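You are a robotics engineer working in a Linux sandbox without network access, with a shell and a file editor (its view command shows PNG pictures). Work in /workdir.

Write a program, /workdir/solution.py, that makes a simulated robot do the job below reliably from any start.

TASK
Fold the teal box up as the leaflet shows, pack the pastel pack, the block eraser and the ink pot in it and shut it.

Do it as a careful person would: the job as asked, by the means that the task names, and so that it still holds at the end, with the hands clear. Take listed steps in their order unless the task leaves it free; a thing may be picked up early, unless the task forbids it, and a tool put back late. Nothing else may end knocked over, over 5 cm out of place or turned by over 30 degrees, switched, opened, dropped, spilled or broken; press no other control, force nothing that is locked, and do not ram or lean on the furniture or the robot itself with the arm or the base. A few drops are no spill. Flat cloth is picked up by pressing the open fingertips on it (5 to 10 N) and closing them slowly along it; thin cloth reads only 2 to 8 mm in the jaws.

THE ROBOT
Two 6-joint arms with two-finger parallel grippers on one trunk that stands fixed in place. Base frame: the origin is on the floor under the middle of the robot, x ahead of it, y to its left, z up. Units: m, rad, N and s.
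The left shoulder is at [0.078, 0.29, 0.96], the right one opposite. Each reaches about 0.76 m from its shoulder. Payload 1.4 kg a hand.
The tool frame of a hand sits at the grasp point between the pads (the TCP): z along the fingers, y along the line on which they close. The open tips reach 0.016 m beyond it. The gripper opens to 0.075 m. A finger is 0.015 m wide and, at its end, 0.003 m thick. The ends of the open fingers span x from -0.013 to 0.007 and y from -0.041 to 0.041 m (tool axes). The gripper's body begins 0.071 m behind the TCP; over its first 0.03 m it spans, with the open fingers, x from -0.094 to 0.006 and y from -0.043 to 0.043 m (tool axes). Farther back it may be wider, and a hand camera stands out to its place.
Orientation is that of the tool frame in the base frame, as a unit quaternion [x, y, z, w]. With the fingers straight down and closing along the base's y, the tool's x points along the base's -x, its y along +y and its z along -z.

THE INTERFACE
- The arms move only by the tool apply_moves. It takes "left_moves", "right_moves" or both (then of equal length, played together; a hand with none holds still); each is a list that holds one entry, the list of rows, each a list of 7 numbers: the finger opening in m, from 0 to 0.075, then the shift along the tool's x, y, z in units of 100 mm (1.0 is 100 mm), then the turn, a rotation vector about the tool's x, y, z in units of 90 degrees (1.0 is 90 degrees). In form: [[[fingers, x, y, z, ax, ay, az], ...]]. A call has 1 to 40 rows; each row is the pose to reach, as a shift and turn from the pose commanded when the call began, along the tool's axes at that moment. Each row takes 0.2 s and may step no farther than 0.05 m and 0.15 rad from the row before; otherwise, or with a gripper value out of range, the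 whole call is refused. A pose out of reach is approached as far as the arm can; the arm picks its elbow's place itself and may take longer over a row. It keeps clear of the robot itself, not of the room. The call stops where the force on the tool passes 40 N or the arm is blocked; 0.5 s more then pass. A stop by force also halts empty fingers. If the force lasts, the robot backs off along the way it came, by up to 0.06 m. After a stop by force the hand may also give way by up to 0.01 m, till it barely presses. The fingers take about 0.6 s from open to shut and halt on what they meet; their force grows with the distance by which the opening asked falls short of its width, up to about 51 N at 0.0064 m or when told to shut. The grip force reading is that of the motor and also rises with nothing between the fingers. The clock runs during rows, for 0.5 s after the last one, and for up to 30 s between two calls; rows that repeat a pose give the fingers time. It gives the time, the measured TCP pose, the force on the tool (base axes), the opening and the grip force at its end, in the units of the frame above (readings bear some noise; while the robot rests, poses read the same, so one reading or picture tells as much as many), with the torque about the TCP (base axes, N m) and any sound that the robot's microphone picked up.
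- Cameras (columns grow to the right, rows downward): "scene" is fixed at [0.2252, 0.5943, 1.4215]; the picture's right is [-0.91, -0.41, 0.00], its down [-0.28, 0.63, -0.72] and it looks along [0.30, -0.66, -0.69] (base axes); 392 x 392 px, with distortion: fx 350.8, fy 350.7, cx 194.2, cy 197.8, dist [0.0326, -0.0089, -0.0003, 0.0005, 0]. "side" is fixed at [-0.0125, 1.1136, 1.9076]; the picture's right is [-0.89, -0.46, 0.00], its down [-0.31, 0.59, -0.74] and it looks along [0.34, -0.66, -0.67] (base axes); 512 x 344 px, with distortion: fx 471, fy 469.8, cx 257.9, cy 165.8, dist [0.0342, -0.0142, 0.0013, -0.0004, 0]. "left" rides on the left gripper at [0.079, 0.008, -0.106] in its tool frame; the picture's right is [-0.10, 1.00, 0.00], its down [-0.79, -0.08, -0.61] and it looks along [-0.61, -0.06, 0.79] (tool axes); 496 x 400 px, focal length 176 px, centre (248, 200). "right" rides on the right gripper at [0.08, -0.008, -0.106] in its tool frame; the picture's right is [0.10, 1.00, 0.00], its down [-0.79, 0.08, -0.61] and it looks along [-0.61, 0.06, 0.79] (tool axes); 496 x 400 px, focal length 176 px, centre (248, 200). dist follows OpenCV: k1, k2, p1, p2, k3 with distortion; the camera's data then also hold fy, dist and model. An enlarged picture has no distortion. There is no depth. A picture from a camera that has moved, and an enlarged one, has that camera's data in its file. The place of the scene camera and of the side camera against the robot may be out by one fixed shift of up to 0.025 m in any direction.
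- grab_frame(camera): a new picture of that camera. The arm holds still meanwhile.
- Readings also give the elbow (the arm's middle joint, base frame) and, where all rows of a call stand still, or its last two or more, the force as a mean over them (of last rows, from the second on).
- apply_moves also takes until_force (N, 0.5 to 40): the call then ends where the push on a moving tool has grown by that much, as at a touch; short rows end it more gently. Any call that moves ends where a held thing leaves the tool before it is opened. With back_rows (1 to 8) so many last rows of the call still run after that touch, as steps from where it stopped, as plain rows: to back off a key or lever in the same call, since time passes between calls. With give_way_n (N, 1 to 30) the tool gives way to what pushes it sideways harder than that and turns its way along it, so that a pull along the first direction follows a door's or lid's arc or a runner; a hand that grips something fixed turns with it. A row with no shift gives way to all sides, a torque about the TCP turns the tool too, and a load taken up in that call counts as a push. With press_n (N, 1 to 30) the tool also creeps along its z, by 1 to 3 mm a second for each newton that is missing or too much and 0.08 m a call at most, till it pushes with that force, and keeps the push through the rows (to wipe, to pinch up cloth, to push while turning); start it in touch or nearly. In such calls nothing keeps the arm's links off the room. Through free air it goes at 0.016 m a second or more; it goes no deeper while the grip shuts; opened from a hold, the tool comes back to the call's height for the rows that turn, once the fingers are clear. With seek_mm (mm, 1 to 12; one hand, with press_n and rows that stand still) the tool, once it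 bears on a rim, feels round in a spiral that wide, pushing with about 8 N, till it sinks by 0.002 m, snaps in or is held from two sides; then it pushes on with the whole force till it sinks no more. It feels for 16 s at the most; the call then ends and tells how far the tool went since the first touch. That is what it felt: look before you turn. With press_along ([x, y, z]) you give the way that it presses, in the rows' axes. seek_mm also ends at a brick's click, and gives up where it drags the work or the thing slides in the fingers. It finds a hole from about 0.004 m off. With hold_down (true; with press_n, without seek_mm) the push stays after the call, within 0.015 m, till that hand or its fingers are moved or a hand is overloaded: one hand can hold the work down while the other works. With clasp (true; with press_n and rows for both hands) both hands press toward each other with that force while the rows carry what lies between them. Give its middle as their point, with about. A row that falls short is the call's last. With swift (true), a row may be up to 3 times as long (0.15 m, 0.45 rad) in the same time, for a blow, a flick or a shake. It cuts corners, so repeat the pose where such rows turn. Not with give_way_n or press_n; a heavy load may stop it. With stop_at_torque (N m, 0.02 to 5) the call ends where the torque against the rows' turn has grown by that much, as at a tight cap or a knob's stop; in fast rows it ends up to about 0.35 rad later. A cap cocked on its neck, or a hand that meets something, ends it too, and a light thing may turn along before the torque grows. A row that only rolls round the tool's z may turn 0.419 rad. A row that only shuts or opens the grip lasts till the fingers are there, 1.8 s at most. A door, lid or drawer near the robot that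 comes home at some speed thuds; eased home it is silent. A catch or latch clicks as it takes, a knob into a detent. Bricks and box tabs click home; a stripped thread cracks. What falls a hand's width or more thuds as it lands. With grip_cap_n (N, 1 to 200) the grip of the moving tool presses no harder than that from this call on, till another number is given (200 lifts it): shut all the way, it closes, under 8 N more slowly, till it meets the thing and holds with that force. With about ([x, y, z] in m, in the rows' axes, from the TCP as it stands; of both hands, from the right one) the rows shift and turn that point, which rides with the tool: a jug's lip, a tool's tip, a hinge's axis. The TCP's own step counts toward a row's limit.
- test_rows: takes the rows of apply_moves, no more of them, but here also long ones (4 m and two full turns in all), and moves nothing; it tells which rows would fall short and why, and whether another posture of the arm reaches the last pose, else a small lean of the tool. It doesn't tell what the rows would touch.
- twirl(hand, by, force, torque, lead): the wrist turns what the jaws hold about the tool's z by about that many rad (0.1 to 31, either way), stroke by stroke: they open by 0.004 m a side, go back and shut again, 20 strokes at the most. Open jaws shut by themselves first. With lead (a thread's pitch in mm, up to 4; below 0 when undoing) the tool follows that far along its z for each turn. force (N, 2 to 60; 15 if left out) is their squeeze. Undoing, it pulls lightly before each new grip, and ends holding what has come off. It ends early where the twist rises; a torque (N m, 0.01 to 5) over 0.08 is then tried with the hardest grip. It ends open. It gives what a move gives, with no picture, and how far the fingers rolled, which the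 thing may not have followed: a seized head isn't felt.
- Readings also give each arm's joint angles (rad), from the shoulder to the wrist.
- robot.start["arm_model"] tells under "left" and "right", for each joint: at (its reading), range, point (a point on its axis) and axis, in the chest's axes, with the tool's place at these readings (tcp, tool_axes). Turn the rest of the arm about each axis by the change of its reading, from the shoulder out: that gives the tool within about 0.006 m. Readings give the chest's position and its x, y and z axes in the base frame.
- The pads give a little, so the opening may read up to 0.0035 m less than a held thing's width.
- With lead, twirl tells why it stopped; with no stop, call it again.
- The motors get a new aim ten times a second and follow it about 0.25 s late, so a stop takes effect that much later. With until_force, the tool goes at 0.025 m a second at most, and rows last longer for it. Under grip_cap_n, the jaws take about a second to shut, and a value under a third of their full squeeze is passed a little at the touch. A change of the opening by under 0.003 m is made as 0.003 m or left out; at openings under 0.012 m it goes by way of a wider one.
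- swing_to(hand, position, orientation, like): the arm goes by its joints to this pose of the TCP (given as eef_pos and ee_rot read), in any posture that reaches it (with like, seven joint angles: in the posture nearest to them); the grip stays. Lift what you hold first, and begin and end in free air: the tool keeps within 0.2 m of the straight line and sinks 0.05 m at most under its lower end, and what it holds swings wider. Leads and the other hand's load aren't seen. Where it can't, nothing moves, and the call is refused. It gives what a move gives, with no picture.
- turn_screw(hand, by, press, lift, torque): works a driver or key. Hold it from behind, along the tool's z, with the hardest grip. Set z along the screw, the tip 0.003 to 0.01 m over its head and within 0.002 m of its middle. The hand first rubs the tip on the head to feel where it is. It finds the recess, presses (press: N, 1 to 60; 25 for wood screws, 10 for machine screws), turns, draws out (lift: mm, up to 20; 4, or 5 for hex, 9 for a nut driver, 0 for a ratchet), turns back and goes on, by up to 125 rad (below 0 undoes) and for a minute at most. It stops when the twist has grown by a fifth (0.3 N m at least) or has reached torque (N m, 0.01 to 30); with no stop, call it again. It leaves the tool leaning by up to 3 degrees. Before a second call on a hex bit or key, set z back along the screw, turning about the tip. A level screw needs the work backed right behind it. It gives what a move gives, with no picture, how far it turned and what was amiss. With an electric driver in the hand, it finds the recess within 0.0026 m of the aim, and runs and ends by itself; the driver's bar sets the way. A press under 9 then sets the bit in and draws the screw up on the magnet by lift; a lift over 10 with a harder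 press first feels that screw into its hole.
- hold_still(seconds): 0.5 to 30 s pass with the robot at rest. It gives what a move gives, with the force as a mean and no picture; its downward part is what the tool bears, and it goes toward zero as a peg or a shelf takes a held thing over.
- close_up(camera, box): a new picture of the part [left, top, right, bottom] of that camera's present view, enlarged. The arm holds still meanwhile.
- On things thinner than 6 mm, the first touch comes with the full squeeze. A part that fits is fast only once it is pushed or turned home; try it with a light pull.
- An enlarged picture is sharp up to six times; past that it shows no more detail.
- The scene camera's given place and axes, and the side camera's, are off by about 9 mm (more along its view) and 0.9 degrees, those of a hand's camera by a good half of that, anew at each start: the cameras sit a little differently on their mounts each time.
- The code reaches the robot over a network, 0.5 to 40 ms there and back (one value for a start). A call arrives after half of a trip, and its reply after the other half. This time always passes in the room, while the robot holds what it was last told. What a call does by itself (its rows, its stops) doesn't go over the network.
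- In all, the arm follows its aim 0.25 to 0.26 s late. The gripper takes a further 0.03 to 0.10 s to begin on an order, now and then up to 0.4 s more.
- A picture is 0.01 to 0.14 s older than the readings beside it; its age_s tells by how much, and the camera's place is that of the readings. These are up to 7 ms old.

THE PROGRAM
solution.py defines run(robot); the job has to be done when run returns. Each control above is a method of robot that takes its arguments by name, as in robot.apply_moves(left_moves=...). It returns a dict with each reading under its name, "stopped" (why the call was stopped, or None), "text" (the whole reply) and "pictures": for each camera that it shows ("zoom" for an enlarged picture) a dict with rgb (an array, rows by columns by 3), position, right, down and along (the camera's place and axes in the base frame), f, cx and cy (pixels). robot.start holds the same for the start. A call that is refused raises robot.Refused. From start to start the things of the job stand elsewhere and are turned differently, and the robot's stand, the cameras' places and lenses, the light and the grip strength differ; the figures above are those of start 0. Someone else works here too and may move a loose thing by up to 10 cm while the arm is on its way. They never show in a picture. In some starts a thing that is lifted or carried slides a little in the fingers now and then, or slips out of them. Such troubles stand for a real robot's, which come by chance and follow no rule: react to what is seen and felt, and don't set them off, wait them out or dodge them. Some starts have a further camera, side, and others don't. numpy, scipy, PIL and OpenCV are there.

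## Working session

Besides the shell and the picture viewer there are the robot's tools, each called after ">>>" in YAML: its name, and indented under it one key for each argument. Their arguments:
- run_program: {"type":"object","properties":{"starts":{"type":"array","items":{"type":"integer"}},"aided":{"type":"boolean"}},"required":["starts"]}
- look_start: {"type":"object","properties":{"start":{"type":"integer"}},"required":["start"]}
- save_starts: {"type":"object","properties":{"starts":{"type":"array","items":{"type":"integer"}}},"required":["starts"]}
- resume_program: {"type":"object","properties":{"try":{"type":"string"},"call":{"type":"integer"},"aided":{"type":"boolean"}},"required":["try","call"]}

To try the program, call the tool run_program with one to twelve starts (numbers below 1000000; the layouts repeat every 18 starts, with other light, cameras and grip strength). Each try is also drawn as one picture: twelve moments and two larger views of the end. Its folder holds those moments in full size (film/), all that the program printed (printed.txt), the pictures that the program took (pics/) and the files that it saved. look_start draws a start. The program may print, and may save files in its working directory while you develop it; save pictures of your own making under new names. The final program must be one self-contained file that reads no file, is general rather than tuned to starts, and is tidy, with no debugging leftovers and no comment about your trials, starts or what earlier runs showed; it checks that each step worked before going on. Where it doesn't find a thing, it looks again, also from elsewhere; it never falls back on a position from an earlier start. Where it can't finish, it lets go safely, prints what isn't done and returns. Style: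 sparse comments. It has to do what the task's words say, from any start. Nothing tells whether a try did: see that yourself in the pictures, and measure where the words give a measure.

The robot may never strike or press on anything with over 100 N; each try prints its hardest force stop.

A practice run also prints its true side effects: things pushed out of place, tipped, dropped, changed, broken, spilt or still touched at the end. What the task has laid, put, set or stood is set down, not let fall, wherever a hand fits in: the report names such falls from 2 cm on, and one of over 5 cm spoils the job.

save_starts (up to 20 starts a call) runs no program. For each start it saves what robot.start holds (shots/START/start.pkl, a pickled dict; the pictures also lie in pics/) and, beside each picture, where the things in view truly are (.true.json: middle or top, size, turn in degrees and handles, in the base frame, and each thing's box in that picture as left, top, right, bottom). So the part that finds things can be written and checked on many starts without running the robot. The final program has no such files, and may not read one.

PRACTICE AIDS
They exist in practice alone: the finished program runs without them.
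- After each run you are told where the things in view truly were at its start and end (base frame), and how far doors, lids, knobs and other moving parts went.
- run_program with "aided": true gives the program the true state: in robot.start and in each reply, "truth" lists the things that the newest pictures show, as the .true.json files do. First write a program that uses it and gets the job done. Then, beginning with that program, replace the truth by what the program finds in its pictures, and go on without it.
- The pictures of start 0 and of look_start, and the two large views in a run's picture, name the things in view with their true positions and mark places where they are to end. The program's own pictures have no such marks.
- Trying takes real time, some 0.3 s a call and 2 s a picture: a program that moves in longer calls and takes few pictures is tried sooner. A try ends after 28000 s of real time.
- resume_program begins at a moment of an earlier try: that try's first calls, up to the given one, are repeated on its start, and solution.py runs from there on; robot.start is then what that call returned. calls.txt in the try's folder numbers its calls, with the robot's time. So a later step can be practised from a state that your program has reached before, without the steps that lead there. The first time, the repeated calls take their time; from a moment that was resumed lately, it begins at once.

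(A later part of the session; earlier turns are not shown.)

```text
start 111: the program ran to its end; ended at 1025 s after 515 calls; force stops 0; side effects: none; picture: runs/073_start111/film.png
truly, at the start (base frame, m): teal box middle [0.388, 0.128, 0.741], turned -123.0 degrees; pastel pack middle [0.601, -0.08, 0.75], turned 126.0 degrees; teal box inside top [0.39, 0.127, 0.743], turned -123.0 degrees; block eraser middle [0.405, -0.102, 0.748], turned 88.0 degrees; ink pot middle [0.501, -0.127, 0.755], turned 72.0 degrees; teal box front wall middle [0.317, 0.175, 0.741], turned to 0.0 degrees (shut 90.0, open 0.0); teal box wall top middle [0.296, 0.189, 0.741], turned to 0.0 degrees (shut 90.0, open 0.0); teal box inner wall middle [0.275, 0.202, 0.741], turned to 0.0 degrees (shut 90.0, open 0.0); teal box left front ear middle [0.382, 0.279, 0.741], turned to -0.0 degrees (shut 90.0, open 0.0); teal box left side middle [0.456, 0.231, 0.741], turned to -0.0 degrees (shut 90.0, open 0.0); teal box right front ear middle [0.248, 0.073, 0.741], turned to 0.0 degrees (shut 90.0, open 0.0); teal box back wall middle [0.46, 0.081, 0.742], turned to 0.0 degrees (shut 90.0, open 0.0); teal box right side middle [0.321, 0.025, 0.741], turned to 0.0 degrees (shut 90.0, open 0.0); teal box right back ear middle [0.392, -0.021, 0.741], turned to 0.0 degrees (shut 90.0, open 0.0); teal box left back ear middle [0.527, 0.184, 0.742], turned to 0.0 degrees (shut 90.0, open 0.0); folded red t-shirt middle [0.445, 0.42, 0.771], turned -89.0 degrees
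truly, at the end (base frame, m): teal box middle [0.357, 0.091, 0.741], turned -91.0 degrees; pastel pack middle [0.357, 0.044, 0.751], turned 90.0 degrees; teal box inside top [0.359, 0.091, 0.743], turned -91.0 degrees; block eraser middle [0.354, 0.105, 0.751], turned 74.0 degrees; ink pot middle [0.363, 0.148, 0.758], turned 74.0 degrees; folded red t-shirt middle [0.445, 0.42, 0.771], turned -89.0 degrees; folded red t-shirt middle [0.455, 0.424, 0.75], turned -91.0 degrees; teal box left lid wing middle [0.363, 0.188, 0.769], turned to 89.0 degrees (shut 90.0, open 0.0); teal box left side middle [0.359, 0.193, 0.763], turned to 89.2 degrees (shut 90.0, open 0.0); teal box left front ear middle [0.297, 0.167, 0.763], turned to 89.5 degrees (shut 90.0, open 0.0); teal box left back ear middle [0.419, 0.168, 0.763], turned to 89.3 degrees (shut 90.0, open 0.0); teal box wall top middle [0.296, 0.092, 0.785], turned to 88.1 degrees (shut 90.0, open 0.0); teal box lid middle [0.364, 0.091, 0.785], turned to 92.7 degrees (shut 90.0, open 0.0); teal box lid flap middle [0.304, 0.092, 0.768], turned to 86.7 degrees (shut 90.0, open 0.0); teal box front wall middle [0.293, 0.092, 0.763], turned to 89.3 degrees (shut 90.0, open 0.0); teal box inner wall middle [0.3, 0.092, 0.764], turned to 90.9 degrees (shut 90.0, open 0.0)
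truly, parts that move: teal box front wall turns from 90 (shut) to 0 (open) degrees: 0 at the start, 0 to 91.5 on the way, 89.3 at the end; teal box wall top turns from 90 (shut) to 0 (open) degrees: 0 at the start, 0 to 94.4 on the way, 88.1 at the end; teal box inner wall turns from 90 (shut) to 0 (open) degrees: 0 at the start, 0 to 111 on the way, 90.9 at the end; teal box left front ear turns from 90 (shut) to 0 (open) degrees: -0 at the start, -0 to 145.3 on the way, 89.5 at the end; teal box left side turns from 90 (shut) to 0 (open) degrees: -0 at the start, -0 to 128 on the way, 89.2 at the end; teal box right front ear turns from 90 (shut) to 0 (open) degrees: 0 at the start, -4.1 to 144.9 on the way, 89.5 at the end; teal box back wall turns from 90 (shut) to 0 (open) degrees: 0 at the start, -0.5 to 90.6 on the way, 87.1 at the end; teal box right side turns from 90 (shut) to 0 (open) degrees: 0 at the start, 0 to 136.4 on the way, 89 at the end
The box is folded, packed and shut.

start 112: the program ran to its end; ended at 1169 s after 561 calls; force stops 0; side effects: none; picture: runs/073_start112/film.png
truly, at the start (base frame, m): teal box middle [0.5, 0.12, 0.741], turned -74.0 degrees; pastel pack middle [0.429, -0.11, 0.748], turned -114.0 degrees; teal box inside top [0.501, 0.12, 0.743], turned -74.0 degrees; block eraser middle [0.705, -0.044, 0.748], turned -92.0 degrees; ink pot middle [0.622, -0.057, 0.755], turned -64.0 degrees; teal box left front ear middle [0.382, 0.214, 0.741], turned to -0.0 degrees (shut 90.0, open 0.0); teal box wall top middle [0.393, 0.09, 0.741], turned to -0.0 degrees (shut 90.0, open 0.0); teal box inner wall middle [0.37, 0.083, 0.741], turned to 0.0 degrees (shut 90.0, open 0.0); teal box front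 wall middle [0.417, 0.096, 0.741], turned to -0.0 degrees (shut 90.0, open 0.0); teal box left side middle [0.466, 0.238, 0.741], turned to 0.0 degrees (shut 90.0, open 0.0); teal box right front ear middle [0.448, -0.023, 0.741], turned to -0.0 degrees (shut 90.0, open 0.0); teal box left back ear middle [0.548, 0.261, 0.741], turned to 0.0 degrees (shut 90.0, open 0.0); teal box back wall middle [0.582, 0.143, 0.741], turned to -0.0 degrees (shut 90.0, open 0.0); teal box right side middle [0.533, 0.001, 0.741], turned to 0.0 degrees (shut 90.0, open 0.0); teal box right back ear middle [0.615, 0.024, 0.741], turned to 0.0 degrees (shut 90.0, open 0.0); teal box left lid wing middle [0.632, 0.274, 0.741], turned to 0.0 degrees (shut 90.0, open 0.0)
truly, at the end (base frame, m): teal box middle [0.382, 0.115, 0.741], turned -90.0 degrees; pastel pack middle [0.38, 0.061, 0.751], turned -91.0 degrees; teal box inside top [0.384, 0.115, 0.743], turned -90.0 degrees; block eraser middle [0.39, 0.114, 0.751], turned 90.0 degrees; ink pot middle [0.381, 0.169, 0.758], turned 1.0 degrees; teal box left lid wing middle [0.387, 0.211, 0.77], turned to 91.2 degrees (shut 90.0, open 0.0); teal box left side middle [0.383, 0.216, 0.763], turned to 89.1 degrees (shut 90.0, open 0.0); teal box left front ear middle [0.322, 0.19, 0.763], turned to 89.5 degrees (shut 90.0, open 0.0); teal box left back ear middle [0.444, 0.192, 0.763], turned to 89.3 degrees (shut 90.0, open 0.0); folded red t-shirt middle [0.545, 0.42, 0.771], turned -89.0 degrees; teal box wall top middle [0.321, 0.115, 0.785], turned to 86.0 degrees (shut 90.0, open 0.0); teal box lid flap middle [0.33, 0.115, 0.769], turned to 87.2 degrees (shut 90.0, open 0.0); teal box front wall middle [0.318, 0.115, 0.763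], turned to 89.3 degrees (shut 90.0, open 0.0); teal box inner wall middle [0.325, 0.115, 0.764], turned to 93.0 degrees (shut 90.0, open 0.0); teal box lid middle [0.39, 0.115, 0.785], turned to 92.1 degrees (shut 90.0, open 0.0); folded red t-shirt middle [0.555, 0.424, 0.75], turned -91.0 degrees
truly, parts that move: teal box left front ear turns from 90 (shut) to 0 (open) degrees: -0 at the start, -1.8 to 146.5 on the way, 89.5 at the end; teal box wall top turns from 90 (shut) to 0 (open) degrees: -0 at the start, -0 to 95.2 on the way, 86 at the end; teal box inner wall turns from 90 (shut) to 0 (open) degrees: 0 at the start, 0 to 110.4 on the way, 93 at the end; teal box front wall turns from 90 (shut) to 0 (open) degrees: -0 at the start, -0.1 to 91.5 on the way, 89.3 at the end; teal box left side turns from 90 (shut) to 0 (open) degrees: 0 at the start, 0 to 135.2 on the way, 89.1 at the end; teal box right front ear turns from 90 (shut) to 0 (open) degrees: -0 at the start, -4.1 to 147.8 on the way, 89.5 at the end; teal box left back ear turns from 90 (shut) to 0 (open) degrees: 0 at the start, -1.8 to 145.8 on the way, 89.3 at the end; teal box back wall turns from 90 (shut) to 0 (open) degrees: -0 at the start, -0.8 to 90.6 on the way, 87 at the end
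The box is folded, packed and shut.

start 113: the program ran to its end; ended at 1091 s after 539 calls; force stops 0; side effects: none; picture: runs/073_start113/film.png
truly, at the start (base frame, m): teal box middle [0.379, 0.108, 0.741], turned -84.0 degrees; pastel pack middle [0.395, -0.077, 0.748], turned 130.0 degrees; teal box inside top [0.38, 0.108, 0.743], turned -84.0 degrees; block eraser middle [0.549, -0.085, 0.748], turned 147.0 degrees; ink pot middle [0.652, -0.001, 0.755], turned 108.0 degrees; teal box front wall middle [0.294, 0.098, 0.741], turned to -0.0 degrees (shut 90.0, open 0.0); teal box wall top middle [0.269, 0.095, 0.741], turned to -0.0 degrees (shut 90.0, open 0.0); teal box inner wall middle [0.245, 0.093, 0.741], turned to -0.0 degrees (shut 90.0, open 0.0); teal box left front ear middle [0.278, 0.22, 0.741], turned to -0.0 degrees (shut 90.0, open 0.0); teal box left side middle [0.365, 0.23, 0.741], turned to 0.0 degrees (shut 90.0, open 0.0); teal box right front ear middle [0.305, -0.024, 0.741], turned to -0.0 degrees (shut 90.0, open 0.0); teal box back wall middle [0.464, 0.117, 0.741], turned to -0.0 degrees (shut 90.0, open 0.0); teal box right side middle [0.392, -0.015, 0.741], turned to 0.0 degrees (shut 90.0, open 0.0); teal box left back ear middle [0.45, 0.239, 0.741], turned to 0.0 degrees (shut 90.0, open 0.0); teal box right back ear middle [0.477, -0.005, 0.741], turned to 0.0 degrees (shut 90.0, open 0.0); teal box lid middle [0.544, 0.126, 0.741], turned to -0.0 degrees (shut 90.0, open 0.0)
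truly, at the end (base frame, m): teal box middle [0.353, 0.105, 0.741], turned -90.0 degrees; pastel pack middle [0.35, 0.055, 0.751], turned 91.0 degrees; teal box inside top [0.354, 0.105, 0.743], turned -90.0 degrees; block eraser middle [0.337, 0.109, 0.751], turned 105.0 degrees; ink pot middle [0.342, 0.161, 0.758], turned -179.0 degrees; teal box left side middle [0.352, 0.207, 0.763], turned to 89.5 degrees (shut 90.0, open 0.0); teal box left lid wing middle [0.356, 0.202, 0.769], turned to 90.8 degrees (shut 90.0, open 0.0); teal box left front ear middle [0.291, 0.179, 0.763], turned to 89.5 degrees (shut 90.0, open 0.0); folded red t-shirt middle [0.495, 0.471, 0.771], turned -89.0 degrees; folded red t-shirt middle [0.505, 0.475, 0.75], turned -91.0 degrees; teal box left back ear middle [0.413, 0.183, 0.763], turned to 89.3 degrees (shut 90.0, open 0.0); teal box wall top middle [0.292, 0.104, 0.785], turned to 87.1 degrees (shut 90.0, open 0.0); teal box lid flap middle [0.3, 0.104, 0.768], turned to 86.6 degrees (shut 90.0, open 0.0); teal box lid middle [0.36, 0.105, 0.785], turned to 92.7 degrees (shut 90.0, open 0.0); teal box front wall middle [0.288, 0.104, 0.763], turned to 89.3 degrees (shut 90.0, open 0.0); teal box inner wall middle [0.296, 0.104, 0.764], turned to 92.0 degrees (shut 90.0, open 0.0)
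truly, parts that move: teal box front wall turns from 90 (shut) to 0 (open) degrees: -0 at the start, -0 to 91.5 on the way, 89.3 at the end; teal box wall top turns from 90 (shut) to 0 (open) degrees: -0 at the start, -0 to 97.6 on the way, 87.1 at the end; teal box inner wall turns from 90 (shut) to 0 (open) degrees: -0 at the start, -0 to 110.6 on the way, 92 at the end; teal box left front ear turns from 90 (shut) to 0 (open) degrees: -0 at the start, -1.5 to 145 on the way, 89.5 at the end; teal box left side turns from 90 (shut) to 0 (open) degrees: 0 at the start, 0 to 135 on the way, 89.5 at the end; teal box right front ear turns from 90 (shut) to 0 (open) degrees: -0 at the start, -3.5 to 144.3 on the way, 89.5 at the end; teal box back wall turns from 90 (shut) to 0 (open) degrees: -0 at the start, -0.8 to 90.6 on the way, 87 at the end; teal box right side turns from 90 (shut) to 0 (open) degrees: 0 at the start, 0 to 136.1 on the way, 89.2 at the end
The box is folded, packed and shut.

start 114: the program ran to its end; ended at 979 s after 457 calls; force stops 0; side effects: none; picture: runs/073_start114/film.png
truly, at the start (base frame, m): teal box middle [0.417, 0.035, 0.741], turned -59.0 degrees; pastel pack middle [0.273, -0.193, 0.748], turned 177.0 degrees; teal box inside top [0.419, 0.035, 0.743], turned -59.0 degrees; block eraser middle [0.384, -0.196, 0.748], turned 89.0 degrees; ink pot middle [0.57, -0.221, 0.755], turned 40.0 degrees; teal box left front ear middle [0.279, 0.095, 0.741], turned to -0.0 degrees (shut 90.0, open 0.0); teal box left side middle [0.354, 0.14, 0.741], turned to 0.0 degrees (shut 90.0, open 0.0); teal box wall top middle [0.322, -0.022, 0.741], turned to -0.0 degrees (shut 90.0, open 0.0); teal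 box right front ear middle [0.405, -0.116, 0.741], turned to -0.0 degrees (shut 90.0, open 0.0); teal box front wall middle [0.343, -0.009, 0.741], turned to -0.0 degrees (shut 90.0, open 0.0); teal box inner wall middle [0.301, -0.035, 0.741], turned to 0.0 degrees (shut 90.0, open 0.0); teal box left back ear middle [0.427, 0.184, 0.741], turned to 0.0 degrees (shut 90.0, open 0.0); teal box right side middle [0.48, -0.071, 0.741], turned to 0.0 degrees (shut 90.0, open 0.0); teal box back wall middle [0.491, 0.079, 0.741], turned to -0.0 degrees (shut 90.0, open 0.0); folded red t-shirt middle [0.395, 0.32, 0.771], turned -89.0 degrees; folded red t-shirt middle [0.405, 0.324, 0.75], turned -91.0 degrees
truly, at the end (base frame, m): teal box middle [0.363, 0.098, 0.741], turned -87.0 degrees; pastel pack middle [0.364, 0.049, 0.751], turned 93.0 degrees; teal box inside top [0.364, 0.098, 0.743], turned -87.0 degrees; ink pot middle [0.365, 0.145, 0.758], turned 78.0 degrees; folded red t-shirt middle [0.394, 0.323, 0.771], turned -89.0 degrees; folded red t-shirt middle [0.405, 0.325, 0.75], turned -91.0 degrees; teal box left lid wing middle [0.361, 0.195, 0.769], turned to 90.1 degrees (shut 90.0, open 0.0); teal box left side middle [0.357, 0.2, 0.763], turned to 89.3 degrees (shut 90.0, open 0.0); teal box left front ear middle [0.298, 0.169, 0.763], turned to 89.5 degrees (shut 90.0, open 0.0); painting t-shirt middle [0.467, 0.574, 0.766], its own corners (two of the hem, then the upper outer ends) [[0.485, 0.566, 0.741], [0.451, 0.625, 0.741], [0.429, 0.661, 0.745], [0.533, 0.501, 0.741]], the middle of its top edge [0.467, 0.689, 0.741], 24% lying open; teal box left back ear middle [0.419, 0.179, 0.763], turned to 89.3 degrees (shut 90.0, open 0.0); teal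 box wall top middle [0.302, 0.095, 0.785], turned to 87.6 degrees (shut 90.0, open 0.0); teal box lid middle [0.37, 0.099, 0.785], turned to 92.6 degrees (shut 90.0, open 0.0); teal box lid flap middle [0.31, 0.095, 0.768], turned to 86.8 degrees (shut 90.0, open 0.0); teal box inner wall middle [0.306, 0.095, 0.764], turned to 91.5 degrees (shut 90.0, open 0.0); teal box front wall middle [0.298, 0.095, 0.763], turned to 89.3 degrees (shut 90.0, open 0.0)
truly, parts that move: teal box left front ear turns from 90 (shut) to 0 (open) degrees: -0 at the start, -1.8 to 148.8 on the way, 89.5 at the end; teal box left side turns from 90 (shut) to 0 (open) degrees: 0 at the start, 0 to 135.2 on the way, 89.3 at the end; teal box wall top turns from 90 (shut) to 0 (open) degrees: -0 at the start, -0 to 95.6 on the way, 87.6 at the end; teal box right front ear turns from 90 (shut) to 0 (open) degrees: -0 at the start, -1.7 to 145 on the way, 89.5 at the end; teal box front wall turns from 90 (shut) to 0 (open) degrees: -0 at the start, -0 to 91.5 on the way, 89.3 at the end; teal box inner wall turns from 90 (shut) to 0 (open) degrees: 0 at the start, 0 to 110.2 on the way, 91.5 at the end; teal box left back ear turns from 90 (shut) to 0 (open) degrees: 0 at the start, -1.8 to 146.4 on the way, 89.3 at the end; teal box right side turns from 90 (shut) to 0 (open) degrees: 0 at the start, 0 to 135.1 on the way, 89.1 at the end
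The box is folded, packed and shut.

start 115: the program ran to its end; ended at 1030 s after 500 calls; force stops 0; side effects: none; picture: runs/073_start115/film.png
truly, at the start (base frame, m): teal box middle [0.362, 0.113, 0.741], turned -115.0 degrees; pastel pack middle [0.26, -0.142, 0.748], turned 105.0 degrees; teal box inside top [0.364, 0.112, 0.743], turned -115.0 degrees; block eraser middle [0.543, -0.132, 0.748], turned 146.0 degrees; ink pot middle [0.404, -0.105, 0.755], turned 149.0 degrees; teal box front wall middle [0.285, 0.149, 0.741], turned to -0.0 degrees (shut 90.0, open 0.0); teal box left side middle [0.414, 0.224, 0.741], turned to 0.0 degrees (shut 90.0, open 0.0); teal box wall top middle [0.262, 0.159, 0.741], turned to -0.0 degrees (shut 90.0, open 0.0); teal box left front ear middle [0.334, 0.261, 0.741], turned to -0.0 degrees (shut 90.0, open 0.0); teal box back wall middle [0.44, 0.077, 0.741], turned to -0.0 degrees (shut 90.0, open 0.0); teal box inner wall middle [0.24, 0.17, 0.741], turned to 0.0 degrees (shut 90.0, open 0.0); teal box left back ear middle [0.491, 0.188, 0.741], turned to 0.0 degrees (shut 90.0, open 0.0); teal box right side middle [0.31, 0.001, 0.741], turned to 0.0 degrees (shut 90.0, open 0.0); teal box right front ear middle [0.231, 0.038, 0.741], turned to -0.0 degrees (shut 90.0, open 0.0); teal box lid middle [0.513, 0.043, 0.741], turned to -0.0 degrees (shut 90.0, open 0.0); teal box right back ear middle [0.388, -0.035, 0.741], turned to 0.0 degrees (shut 90.0, open 0.0)
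truly, at the end (base frame, m): teal box middle [0.365, 0.106, 0.741], turned -87.0 degrees; pastel pack middle [0.364, 0.059, 0.751], turned 93.0 degrees; teal box inside top [0.366, 0.106, 0.743], turned -87.0 degrees; block eraser middle [0.37, 0.113, 0.751], turned 93.0 degrees; ink pot middle [0.354, 0.163, 0.758], turned -178.0 degrees; folded red t-shirt middle [0.395, 0.42, 0.771], turned -89.0 degrees; folded red t-shirt middle [0.405, 0.424, 0.75], turned -91.0 degrees; teal box left side middle [0.36, 0.208, 0.763], turned to 89.1 degrees (shut 90.0, open 0.0); teal box left lid wing middle [0.364, 0.203, 0.769], turned to 90.2 degrees (shut 90.0, open 0.0); teal box left front ear middle [0.3, 0.178, 0.763], turned to 89.5 degrees (shut 90.0, open 0.0); teal box left back ear middle [0.422, 0.186, 0.763], turned to 89.3 degrees (shut 90.0, open 0.0); teal box wall top middle [0.304, 0.103, 0.785], turned to 88.6 degrees (shut 90.0, open 0.0); teal box lid middle [0.372, 0.107, 0.785], turned to 92.8 degrees (shut 90.0, open 0.0); teal box lid flap middle [0.312, 0.104, 0.768], turned to 86.6 degrees (shut 90.0, open 0.0); teal box front wall middle [0.3, 0.103, 0.763], turned to 89.3 degrees (shut 90.0, open 0.0); teal box inner wall middle [0.308, 0.103, 0.764], turned to 90.4 degrees (shut 90.0, open 0.0)
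truly, parts that move: teal box front wall turns from 90 (shut) to 0 (open) degrees: -0 at the start, -0 to 91.5 on the way, 89.3 at the end; teal box left side turns from 90 (shut) to 0 (open) degrees: 0 at the start, 0 to 134.3 on the way, 89.1 at the end; teal box wall top turns from 90 (shut) to 0 (open) degrees: -0 at the start, -0 to 97.7 on the way, 88.6 at the end; teal box left front ear turns from 90 (shut) to 0 (open) degrees: -0 at the start, -0.4 to 145.3 on the way, 89.5 at the end; teal box back wall turns from 90 (shut) to 0 (open) degrees: -0 at the start, -0.8 to 90.6 on the way, 87 at the end; teal box inner wall turns from 90 (shut) to 0 (open) degrees: 0 at the start, 0 to 110.2 on the way, 90.4 at the end; teal box left back ear turns from 90 (shut) to 0 (open) degrees: 0 at the start, -0.4 to 148.1 on the way, 89.3 at the end; teal box right side turns from 90 (shut) to 0 (open) degrees: 0 at the start, 0 to 136.2 on the way, 89.7 at the end
Setback while trying to fold in the left wing: the right hand does not reach.
The box is folded, packed and shut.

start 116: the program ran to its end; ended at 1033 s after 510 calls; force stops 0; side effects: none; picture: runs/073_start116/film.png
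truly, at the start (base frame, m): teal box middle [0.493, 0.111, 0.742], turned 109.0 degrees; pastel pack middle [0.267, -0.105, 0.748], turned -75.0 degrees; teal box inside top [0.491, 0.11, 0.743], turned 109.0 degrees; block eraser middle [0.416, -0.108, 0.748], turned -75.0 degrees; ink pot middle [0.491, -0.092, 0.755], turned -27.0 degrees; teal box lid flap middle [0.264, 0.031, 0.742], turned to -0.0 degrees (shut 90.0, open 0.0); teal box right lid wing middle [0.296, 0.161, 0.742], turned to 0.0 degrees (shut 90.0, open 0.0); teal box lid middle [0.336, 0.056, 0.742], turned to 0.1 degrees (shut 90.0, open 0.0); teal box back wall middle [0.412, 0.082, 0.742], turned to -0.0 degrees (shut 90.0, open 0.0); teal box right back ear middle [0.372, 0.199, 0.742], turned to 0.0 degrees (shut 90.0, open 0.0); teal box left lid wing middle [0.37, -0.052, 0.742], turned to 0.0 degrees (shut 90.0, open 0.0); teal box left back ear middle [0.453, -0.033, 0.742], turned to 0.0 degrees (shut 90.0, open 0.0); teal box right side middle [0.452, 0.227, 0.742], turned to -0.0 degrees (shut 90.0, open 0.0); teal box left side middle [0.533, -0.006, 0.742], turned to -0.0 degrees (shut 90.0, open 0.0); teal box front wall middle [0.574, 0.139, 0.742], turned to -0.1 degrees (shut 90.0, open 0.0); teal box right front ear middle [0.535, 0.256, 0.742], turned to -0.0 degrees (shut 90.0, open 0.0)
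truly, at the end (base frame, m): teal box middle [0.359, 0.102, 0.741], turned -89.0 degrees; pastel pack middle [0.363, 0.056, 0.751], turned -88.0 degrees; teal box inside top [0.361, 0.102, 0.743], turned -89.0 degrees; block eraser middle [0.347, 0.109, 0.751], turned -89.0 degrees; ink pot middle [0.345, 0.154, 0.758], turned 2.0 degrees; folded red t-shirt middle [0.395, 0.42, 0.771], turned -89.0 degrees; folded red t-shirt middle [0.405, 0.425, 0.75], turned -91.0 degrees; teal box left lid wing middle [0.361, 0.199, 0.771], turned to 90.8 degrees (shut 90.0, open 0.0); teal box left side middle [0.357, 0.204, 0.763], turned to 89.4 degrees (shut 90.0, open 0.0); teal box left front ear middle [0.296, 0.175, 0.763], turned to 89.5 degrees (shut 90.0, open 0.0); teal box left back ear middle [0.418, 0.181, 0.763], turned to 89.3 degrees (shut 90.0, open 0.0); teal box wall top middle [0.298, 0.101, 0.785], turned to 85.4 degrees (shut 90.0, open 0.0); teal box lid flap middle [0.306, 0.101, 0.772], turned to 88.2 degrees (shut 90.0, open 0.0); teal box lid middle [0.366, 0.102, 0.787], turned to 90.8 degrees (shut 90.0, open 0.0); teal box inner wall middle [0.302, 0.101, 0.764], turned to 93.6 degrees (shut 90.0, open 0.0); teal box front wall middle [0.295, 0.101, 0.763], turned to 89.3 degrees (shut 90.0, open 0.0)
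truly, parts that move: teal box lid flap turns from 90 (shut) to 0 (open) degrees: -0 at the start, -0 to 118 on the way, 88.2 at the end; teal box right lid wing turns from 90 (shut) to 0 (open) degrees: 0 at the start, 0 to 159.2 on the way, 95.2 at the end; teal box lid turns from 90 (shut) to 0 (open) degrees: 0.1 at the start, -0.8 to 90.8 on the way, 90.8 at the end; teal box back wall turns from 90 (shut) to 0 (open) degrees: -0 at the start, -0.7 to 90.6 on the way, 86.9 at the end; teal box right back ear turns from 90 (shut) to 0 (open) degrees: 0 at the start, -2.1 to 146.7 on the way, 89.3 at the end; teal box left lid wing turns from 90 (shut) to 0 (open) degrees: 0 at the start, 0 to 153.1 on the way, 90.8 at the end; teal box left back ear turns from 90 (shut) to 0 (open) degrees: 0 at the start, -2.5 to 147.6 on the way, 89.3 at the end; teal box right side turns from 90 (shut) to 0 (open) degrees: -0 at the start, -0 to 135.4 on the way, 89 at the end
The box is folded, packed and shut.

start 117: the program ran to its end; ended at 995 s after 488 calls; force stops 0; side effects: none; picture: runs/073_start117/film.png
truly, at the start (base frame, m): teal box middle [0.346, -0.006, 0.741], turned -104.0 degrees; pastel pack middle [0.305, -0.228, 0.748], turned -155.0 degrees; teal box inside top [0.348, -0.007, 0.743], turned -104.0 degrees; block eraser middle [0.383, -0.197, 0.748], turned -40.0 degrees; ink pot middle [0.463, -0.232, 0.755], turned -175.0 degrees; teal box front wall middle [0.263, 0.014, 0.741], turned to -0.0 degrees (shut 90.0, open 0.0); teal box wall top middle [0.239, 0.02, 0.741], turned to -0.0 degrees (shut 90.0, open 0.0); teal box inner wall middle [0.215, 0.026, 0.741], turned to -0.0 degrees (shut 90.0, open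 0.0); teal box left front ear middle [0.29, 0.134, 0.741], turned to -0.0 degrees (shut 90.0, open 0.0); teal box left side middle [0.376, 0.113, 0.741], turned to 0.0 degrees (shut 90.0, open 0.0); teal box right front ear middle [0.231, -0.105, 0.741], turned to -0.0 degrees (shut 90.0, open 0.0); teal box right side middle [0.317, -0.126, 0.741], turned to 0.0 degrees (shut 90.0, open 0.0); teal box back wall middle [0.429, -0.027, 0.741], turned to -0.0 degrees (shut 90.0, open 0.0); teal box right back ear middle [0.399, -0.146, 0.741], turned to 0.0 degrees (shut 90.0, open 0.0); teal box left back ear middle [0.458, 0.093, 0.741], turned to 0.0 degrees (shut 90.0, open 0.0); teal box right lid wing middle [0.483, -0.156, 0.741], turned to 0.0 degrees (shut 90.0, open 0.0)
truly, at the end (base frame, m): teal box middle [0.376, 0.098, 0.741], turned -90.0 degrees; pastel pack middle [0.375, 0.052, 0.751], turned 91.0 degrees; teal box inside top [0.377, 0.098, 0.743], turned -90.0 degrees; block eraser middle [0.36, 0.112, 0.751], turned -104.0 degrees; ink pot middle [0.383, 0.147, 0.758], turned -105.0 degrees; folded red t-shirt middle [0.436, 0.317, 0.771], turned -91.0 degrees; folded red t-shirt middle [0.442, 0.317, 0.75], turned -94.0 degrees; teal box left lid wing middle [0.379, 0.195, 0.771], turned to 89.9 degrees (shut 90.0, open 0.0); teal box left side middle [0.375, 0.2, 0.763], turned to 88.9 degrees (shut 90.0, open 0.0); teal box left front ear middle [0.315, 0.172, 0.763], turned to 89.5 degrees (shut 90.0, open 0.0); teal box left back ear middle [0.436, 0.175, 0.763], turned to 89.3 degrees (shut 90.0, open 0.0); painting t-shirt middle [0.517, 0.574, 0.766], its own corners (two of the hem, then the upper outer ends) [[0.535, 0.566, 0.741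], [0.501, 0.625, 0.741], [0.479, 0.661, 0.745], [0.583, 0.501, 0.741]], the middle of its top edge [0.517, 0.689, 0.741], 24% lying open; teal box wall top middle [0.315, 0.097, 0.785], turned to 85.7 degrees (shut 90.0, open 0.0); teal box lid flap middle [0.323, 0.097, 0.772], turned to 88.1 degrees (shut 90.0, open 0.0); teal box lid middle [0.383, 0.098, 0.787], turned to 90.9 degrees (shut 90.0, open 0.0); teal box inner wall middle [0.319, 0.097, 0.764], turned to 93.3 degrees (shut 90.0, open 0.0)
truly, parts that move: teal box front wall turns from 90 (shut) to 0 (open) degrees: -0 at the start, -0 to 91.5 on the way, 89.3 at the end; teal box wall top turns from 90 (shut) to 0 (open) degrees: -0 at the start, -0 to 96.4 on the way, 85.7 at the end; teal box inner wall turns from 90 (shut) to 0 (open) degrees: -0 at the start, -0 to 110.6 on the way, 93.3 at the end; teal box left front ear turns from 90 (shut) to 0 (open) degrees: -0 at the start, -0 to 146.4 on the way, 89.5 at the end; teal box left side turns from 90 (shut) to 0 (open) degrees: 0 at the start, 0 to 134.1 on the way, 88.9 at the end; teal box right front ear turns from 90 (shut) to 0 (open) degrees: -0 at the start, -3.4 to 144 on the way, 89.5 at the end; teal box right side turns from 90 (shut) to 0 (open) degrees: 0 at the start, 0 to 136 on the way, 89.4 at the end; teal box back wall turns from 90 (shut) to 0 (open) degrees: -0 at the start, -0.7 to 90.6 on the way, 86.9 at the end
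The box is folded, packed and shut.

start 118: the program ran to its end; ended at 1000 s after 505 calls; force stops 0; side effects: none; picture: runs/073_start118/film.png
truly, at the start (base frame, m): teal box middle [0.465, 0.128, 0.741], turned -80.0 degrees; pastel pack middle [0.355, -0.077, 0.748], turned 88.0 degrees; teal box inside top [0.467, 0.128, 0.743], turned -80.0 degrees; block eraser middle [0.487, -0.122, 0.748], turned 38.0 degrees; ink pot middle [0.608, -0.138, 0.755], turned -144.0 degrees; teal box inner wall middle [0.332, 0.105, 0.741], turned to 0.0 degrees (shut 90.0, open 0.0); teal box wall top middle [0.356, 0.109, 0.741], turned to -0.0 degrees (shut 90.0, open 0.0); teal box front wall middle [0.381, 0.113, 0.741], turned to -0.0 degrees (shut 90.0, open 0.0); teal box right front ear middle [0.4, -0.008, 0.741], turned to -0.0 degrees (shut 90.0, open 0.0); teal box left front ear middle [0.358, 0.234, 0.741], turned to -0.0 degrees (shut 90.0, open 0.0); teal box right side middle [0.487, 0.007, 0.741], turned to 0.0 degrees (shut 90.0, open 0.0); teal box left side middle [0.444, 0.249, 0.741], turned to 0.0 degrees (shut 90.0, open 0.0); teal box back wall middle [0.55, 0.143, 0.741], turned to -0.0 degrees (shut 90.0, open 0.0); teal box right back ear middle [0.57, 0.022, 0.741], turned to 0.0 degrees (shut 90.0, open 0.0); teal box left back ear middle [0.528, 0.264, 0.741], turned to 0.0 degrees (shut 90.0, open 0.0); teal box lid middle [0.629, 0.157, 0.741], turned to -0.0 degrees (shut 90.0, open 0.0)
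truly, at the end (base frame, m): teal box middle [0.349, 0.115, 0.741], turned -92.0 degrees; pastel pack middle [0.341, 0.064, 0.751], turned 88.0 degrees; teal box inside top [0.35, 0.115, 0.743], turned -92.0 degrees; block eraser middle [0.337, 0.119, 0.751], turned -107.0 degrees; ink pot middle [0.347, 0.167, 0.758], turned -107.0 degrees; teal box left lid wing middle [0.355, 0.211, 0.771], turned to 90.2 degrees (shut 90.0, open 0.0); teal box left side middle [0.351, 0.216, 0.763], turned to 89.3 degrees (shut 90.0, open 0.0); teal box left front ear middle [0.29, 0.191, 0.763], turned to 89.5 degrees (shut 90.0, open 0.0); folded red t-shirt middle [0.495, 0.42, 0.771], turned -89.0 degrees; folded red t-shirt middle [0.505, 0.424, 0.75], turned -91.0 degrees; teal box left back ear middle [0.412, 0.19, 0.763], turned to 89.3 degrees (shut 90.0, open 0.0); teal box wall top middle [0.287, 0.116, 0.785], turned to 88.4 degrees (shut 90.0, open 0.0); teal box lid flap middle [0.296, 0.116, 0.771], turned to 87.9 degrees (shut 90.0, open 0.0); teal box lid middle [0.356, 0.114, 0.786], turned to 91.2 degrees (shut 90.0, open 0.0); teal box front wall middle [0.284, 0.116, 0.763], turned to 89.3 degrees (shut 90.0, open 0.0); teal box inner wall middle [0.291, 0.116, 0.764], turned to 90.7 degrees (shut 90.0, open 0.0)
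truly, parts that move: teal box inner wall turns from 90 (shut) to 0 (open) degrees: 0 at the start, 0 to 110.4 on the way, 90.7 at the end; teal box wall top turns from 90 (shut) to 0 (open) degrees: -0 at the start, -0 to 98.1 on the way, 88.4 at the end; teal box front wall turns from 90 (shut) to 0 (open) degrees: -0 at the start, -0 to 91.5 on the way, 89.3 at the end; teal box right front ear turns from 90 (shut) to 0 (open) degrees: -0 at the start, -3.2 to 146.7 on the way, 89.5 at the end; teal box left front ear turns from 90 (shut) to 0 (open) degrees: -0 at the start, -0.2 to 143.2 on the way, 89.5 at the end; teal box right side turns from 90 (shut) to 0 (open) degrees: 0 at the start, 0 to 135.9 on the way, 89.7 at the end; teal box left side turns from 90 (shut) to 0 (open) degrees: 0 at the start, 0 to 134.2 on the way, 89.3 at the end; teal box back wall turns from 90 (shut) to 0 (open) degrees: -0 at the start, -0.6 to 90.6 on the way, 86.9 at the end
The box is folded, packed and shut.

start 119: the program ran to its end; ended at 983 s after 457 calls; force stops 0; side effects: none; picture: runs/073_start119/film.png
truly, at the start (base frame, m): teal box middle [0.314, 0.078, 0.741], turned -88.0 degrees; pastel pack middle [0.311, -0.136, 0.748], turned -70.0 degrees; teal box inside top [0.316, 0.078, 0.743], turned -88.0 degrees; block eraser middle [0.223, -0.132, 0.748], turned -16.0 degrees; ink pot middle [0.503, -0.103, 0.755], turned -67.0 degrees; teal box front wall middle [0.228, 0.075, 0.741], turned to -0.0 degrees (shut 90.0, open 0.0); teal box wall top middle [0.204, 0.075, 0.741], turned to -0.0 degrees (shut 90.0, open 0.0); teal box inner wall middle [0.179, 0.074, 0.741], turned to -0.0 degrees (shut 90.0, open 0.0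); teal box right side middle [0.318, -0.045, 0.741], turned to 0.0 degrees (shut 90.0, open 0.0); teal box right front ear middle [0.23, -0.048, 0.741], turned to -0.0 degrees (shut 90.0, open 0.0); teal box left front ear middle [0.222, 0.198, 0.741], turned to -0.0 degrees (shut 90.0, open 0.0); teal box left side middle [0.31, 0.201, 0.741], turned to 0.0 degrees (shut 90.0, open 0.0); teal box back wall middle [0.4, 0.081, 0.741], turned to -0.0 degrees (shut 90.0, open 0.0); teal box right back ear middle [0.403, -0.042, 0.741], turned to 0.0 degrees (shut 90.0, open 0.0); teal box left back ear middle [0.395, 0.204, 0.741], turned to 0.0 degrees (shut 90.0, open 0.0); teal box lid middle [0.48, 0.083, 0.741], turned to -0.0 degrees (shut 90.0, open 0.0)
truly, at the end (base frame, m): teal box middle [0.372, 0.099, 0.741], turned -89.0 degrees; pastel pack middle [0.364, 0.051, 0.751], turned -90.0 degrees; teal box inside top [0.373, 0.099, 0.743], turned -89.0 degrees; block eraser middle [0.37, 0.112, 0.751], turned -89.0 degrees; ink pot middle [0.401, 0.156, 0.758], turned -60.0 degrees; folded red t-shirt middle [0.395, 0.42, 0.771], turned -89.0 degrees; folded red t-shirt middle [0.405, 0.424, 0.75], turned -91.0 degrees; teal box left lid wing middle [0.375, 0.196, 0.77], turned to 90.4 degrees (shut 90.0, open 0.0); teal box left side middle [0.37, 0.201, 0.763], turned to 89.0 degrees (shut 90.0, open 0.0); teal box left front ear middle [0.31, 0.173, 0.763], turned to 89.5 degrees (shut 90.0, open 0.0); teal box left back ear middle [0.432, 0.178, 0.763], turned to 89.3 degrees (shut 90.0, open 0.0); teal box wall top middle [0.311, 0.099, 0.785], turned to 87.8 degrees (shut 90.0, open 0.0); teal box lid middle [0.379, 0.1, 0.785], turned to 92.1 degrees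 (shut 90.0, open 0.0); teal box lid flap middle [0.319, 0.099, 0.769], turned to 87.2 degrees (shut 90.0, open 0.0); teal box inner wall middle [0.314, 0.099, 0.764], turned to 91.3 degrees (shut 90.0, open 0.0); teal box front wall middle [0.307, 0.099, 0.763], turned to 89.3 degrees (shut 90.0, open 0.0)
truly, parts that move: teal box front wall turns from 90 (shut) to 0 (open) degrees: -0 at the start, -0 to 91.5 on the way, 89.3 at the end; teal box wall top turns from 90 (shut) to 0 (open) degrees: -0 at the start, -0 to 97.6 on the way, 87.8 at the end; teal box inner wall turns from 90 (shut) to 0 (open) degrees: -0 at the start, -0 to 110.5 on the way, 91.3 at the end; teal box right side turns from 90 (shut) to 0 (open) degrees: 0 at the start, 0 to 135.3 on the way, 89.5 at the end; teal box right front ear turns from 90 (shut) to 0 (open) degrees: -0 at the start, -2 to 145.7 on the way, 89.5 at the end; teal box left front ear turns from 90 (shut) to 0 (open) degrees: -0 at the start, -2.3 to 146 on the way, 89.5 at the end; teal box left side turns from 90 (shut) to 0 (open) degrees: 0 at the start, 0 to 135.5 on the way, 89 at the end; teal box back wall turns from 90 (shut) to 0 (open) degrees: -0 at the start, -0.7 to 90.6 on the way, 87 at the end
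The box is folded, packed and shut.
```

```bash
cd /workdir && ls runs | tail -15 && ls runs/073_start108 && wc -l solution.py src/*.py && cmp solution.py tmp/final_073.py && cat runs/073_start108/printed.txt
```

```text
070_start67
071_start67
072_start67
073_start108
073_start109
073_start110
073_start111
073_start112
073_start113
073_start114
073_start115
073_start116
073_start117
073_start118
073_start119
calls.txt
film
film.png
pics
printed.txt
solution.py
  1921 solution.py
    76 src/a_math.py
   299 src/b_model.py
   297 src/c_arm.py
   325 src/d_cell.py
   959 src/e_job.py
    19 src/f_run.py
    92 src/h_dev.py
  3988 total
The box is folded, packed and shut.
```

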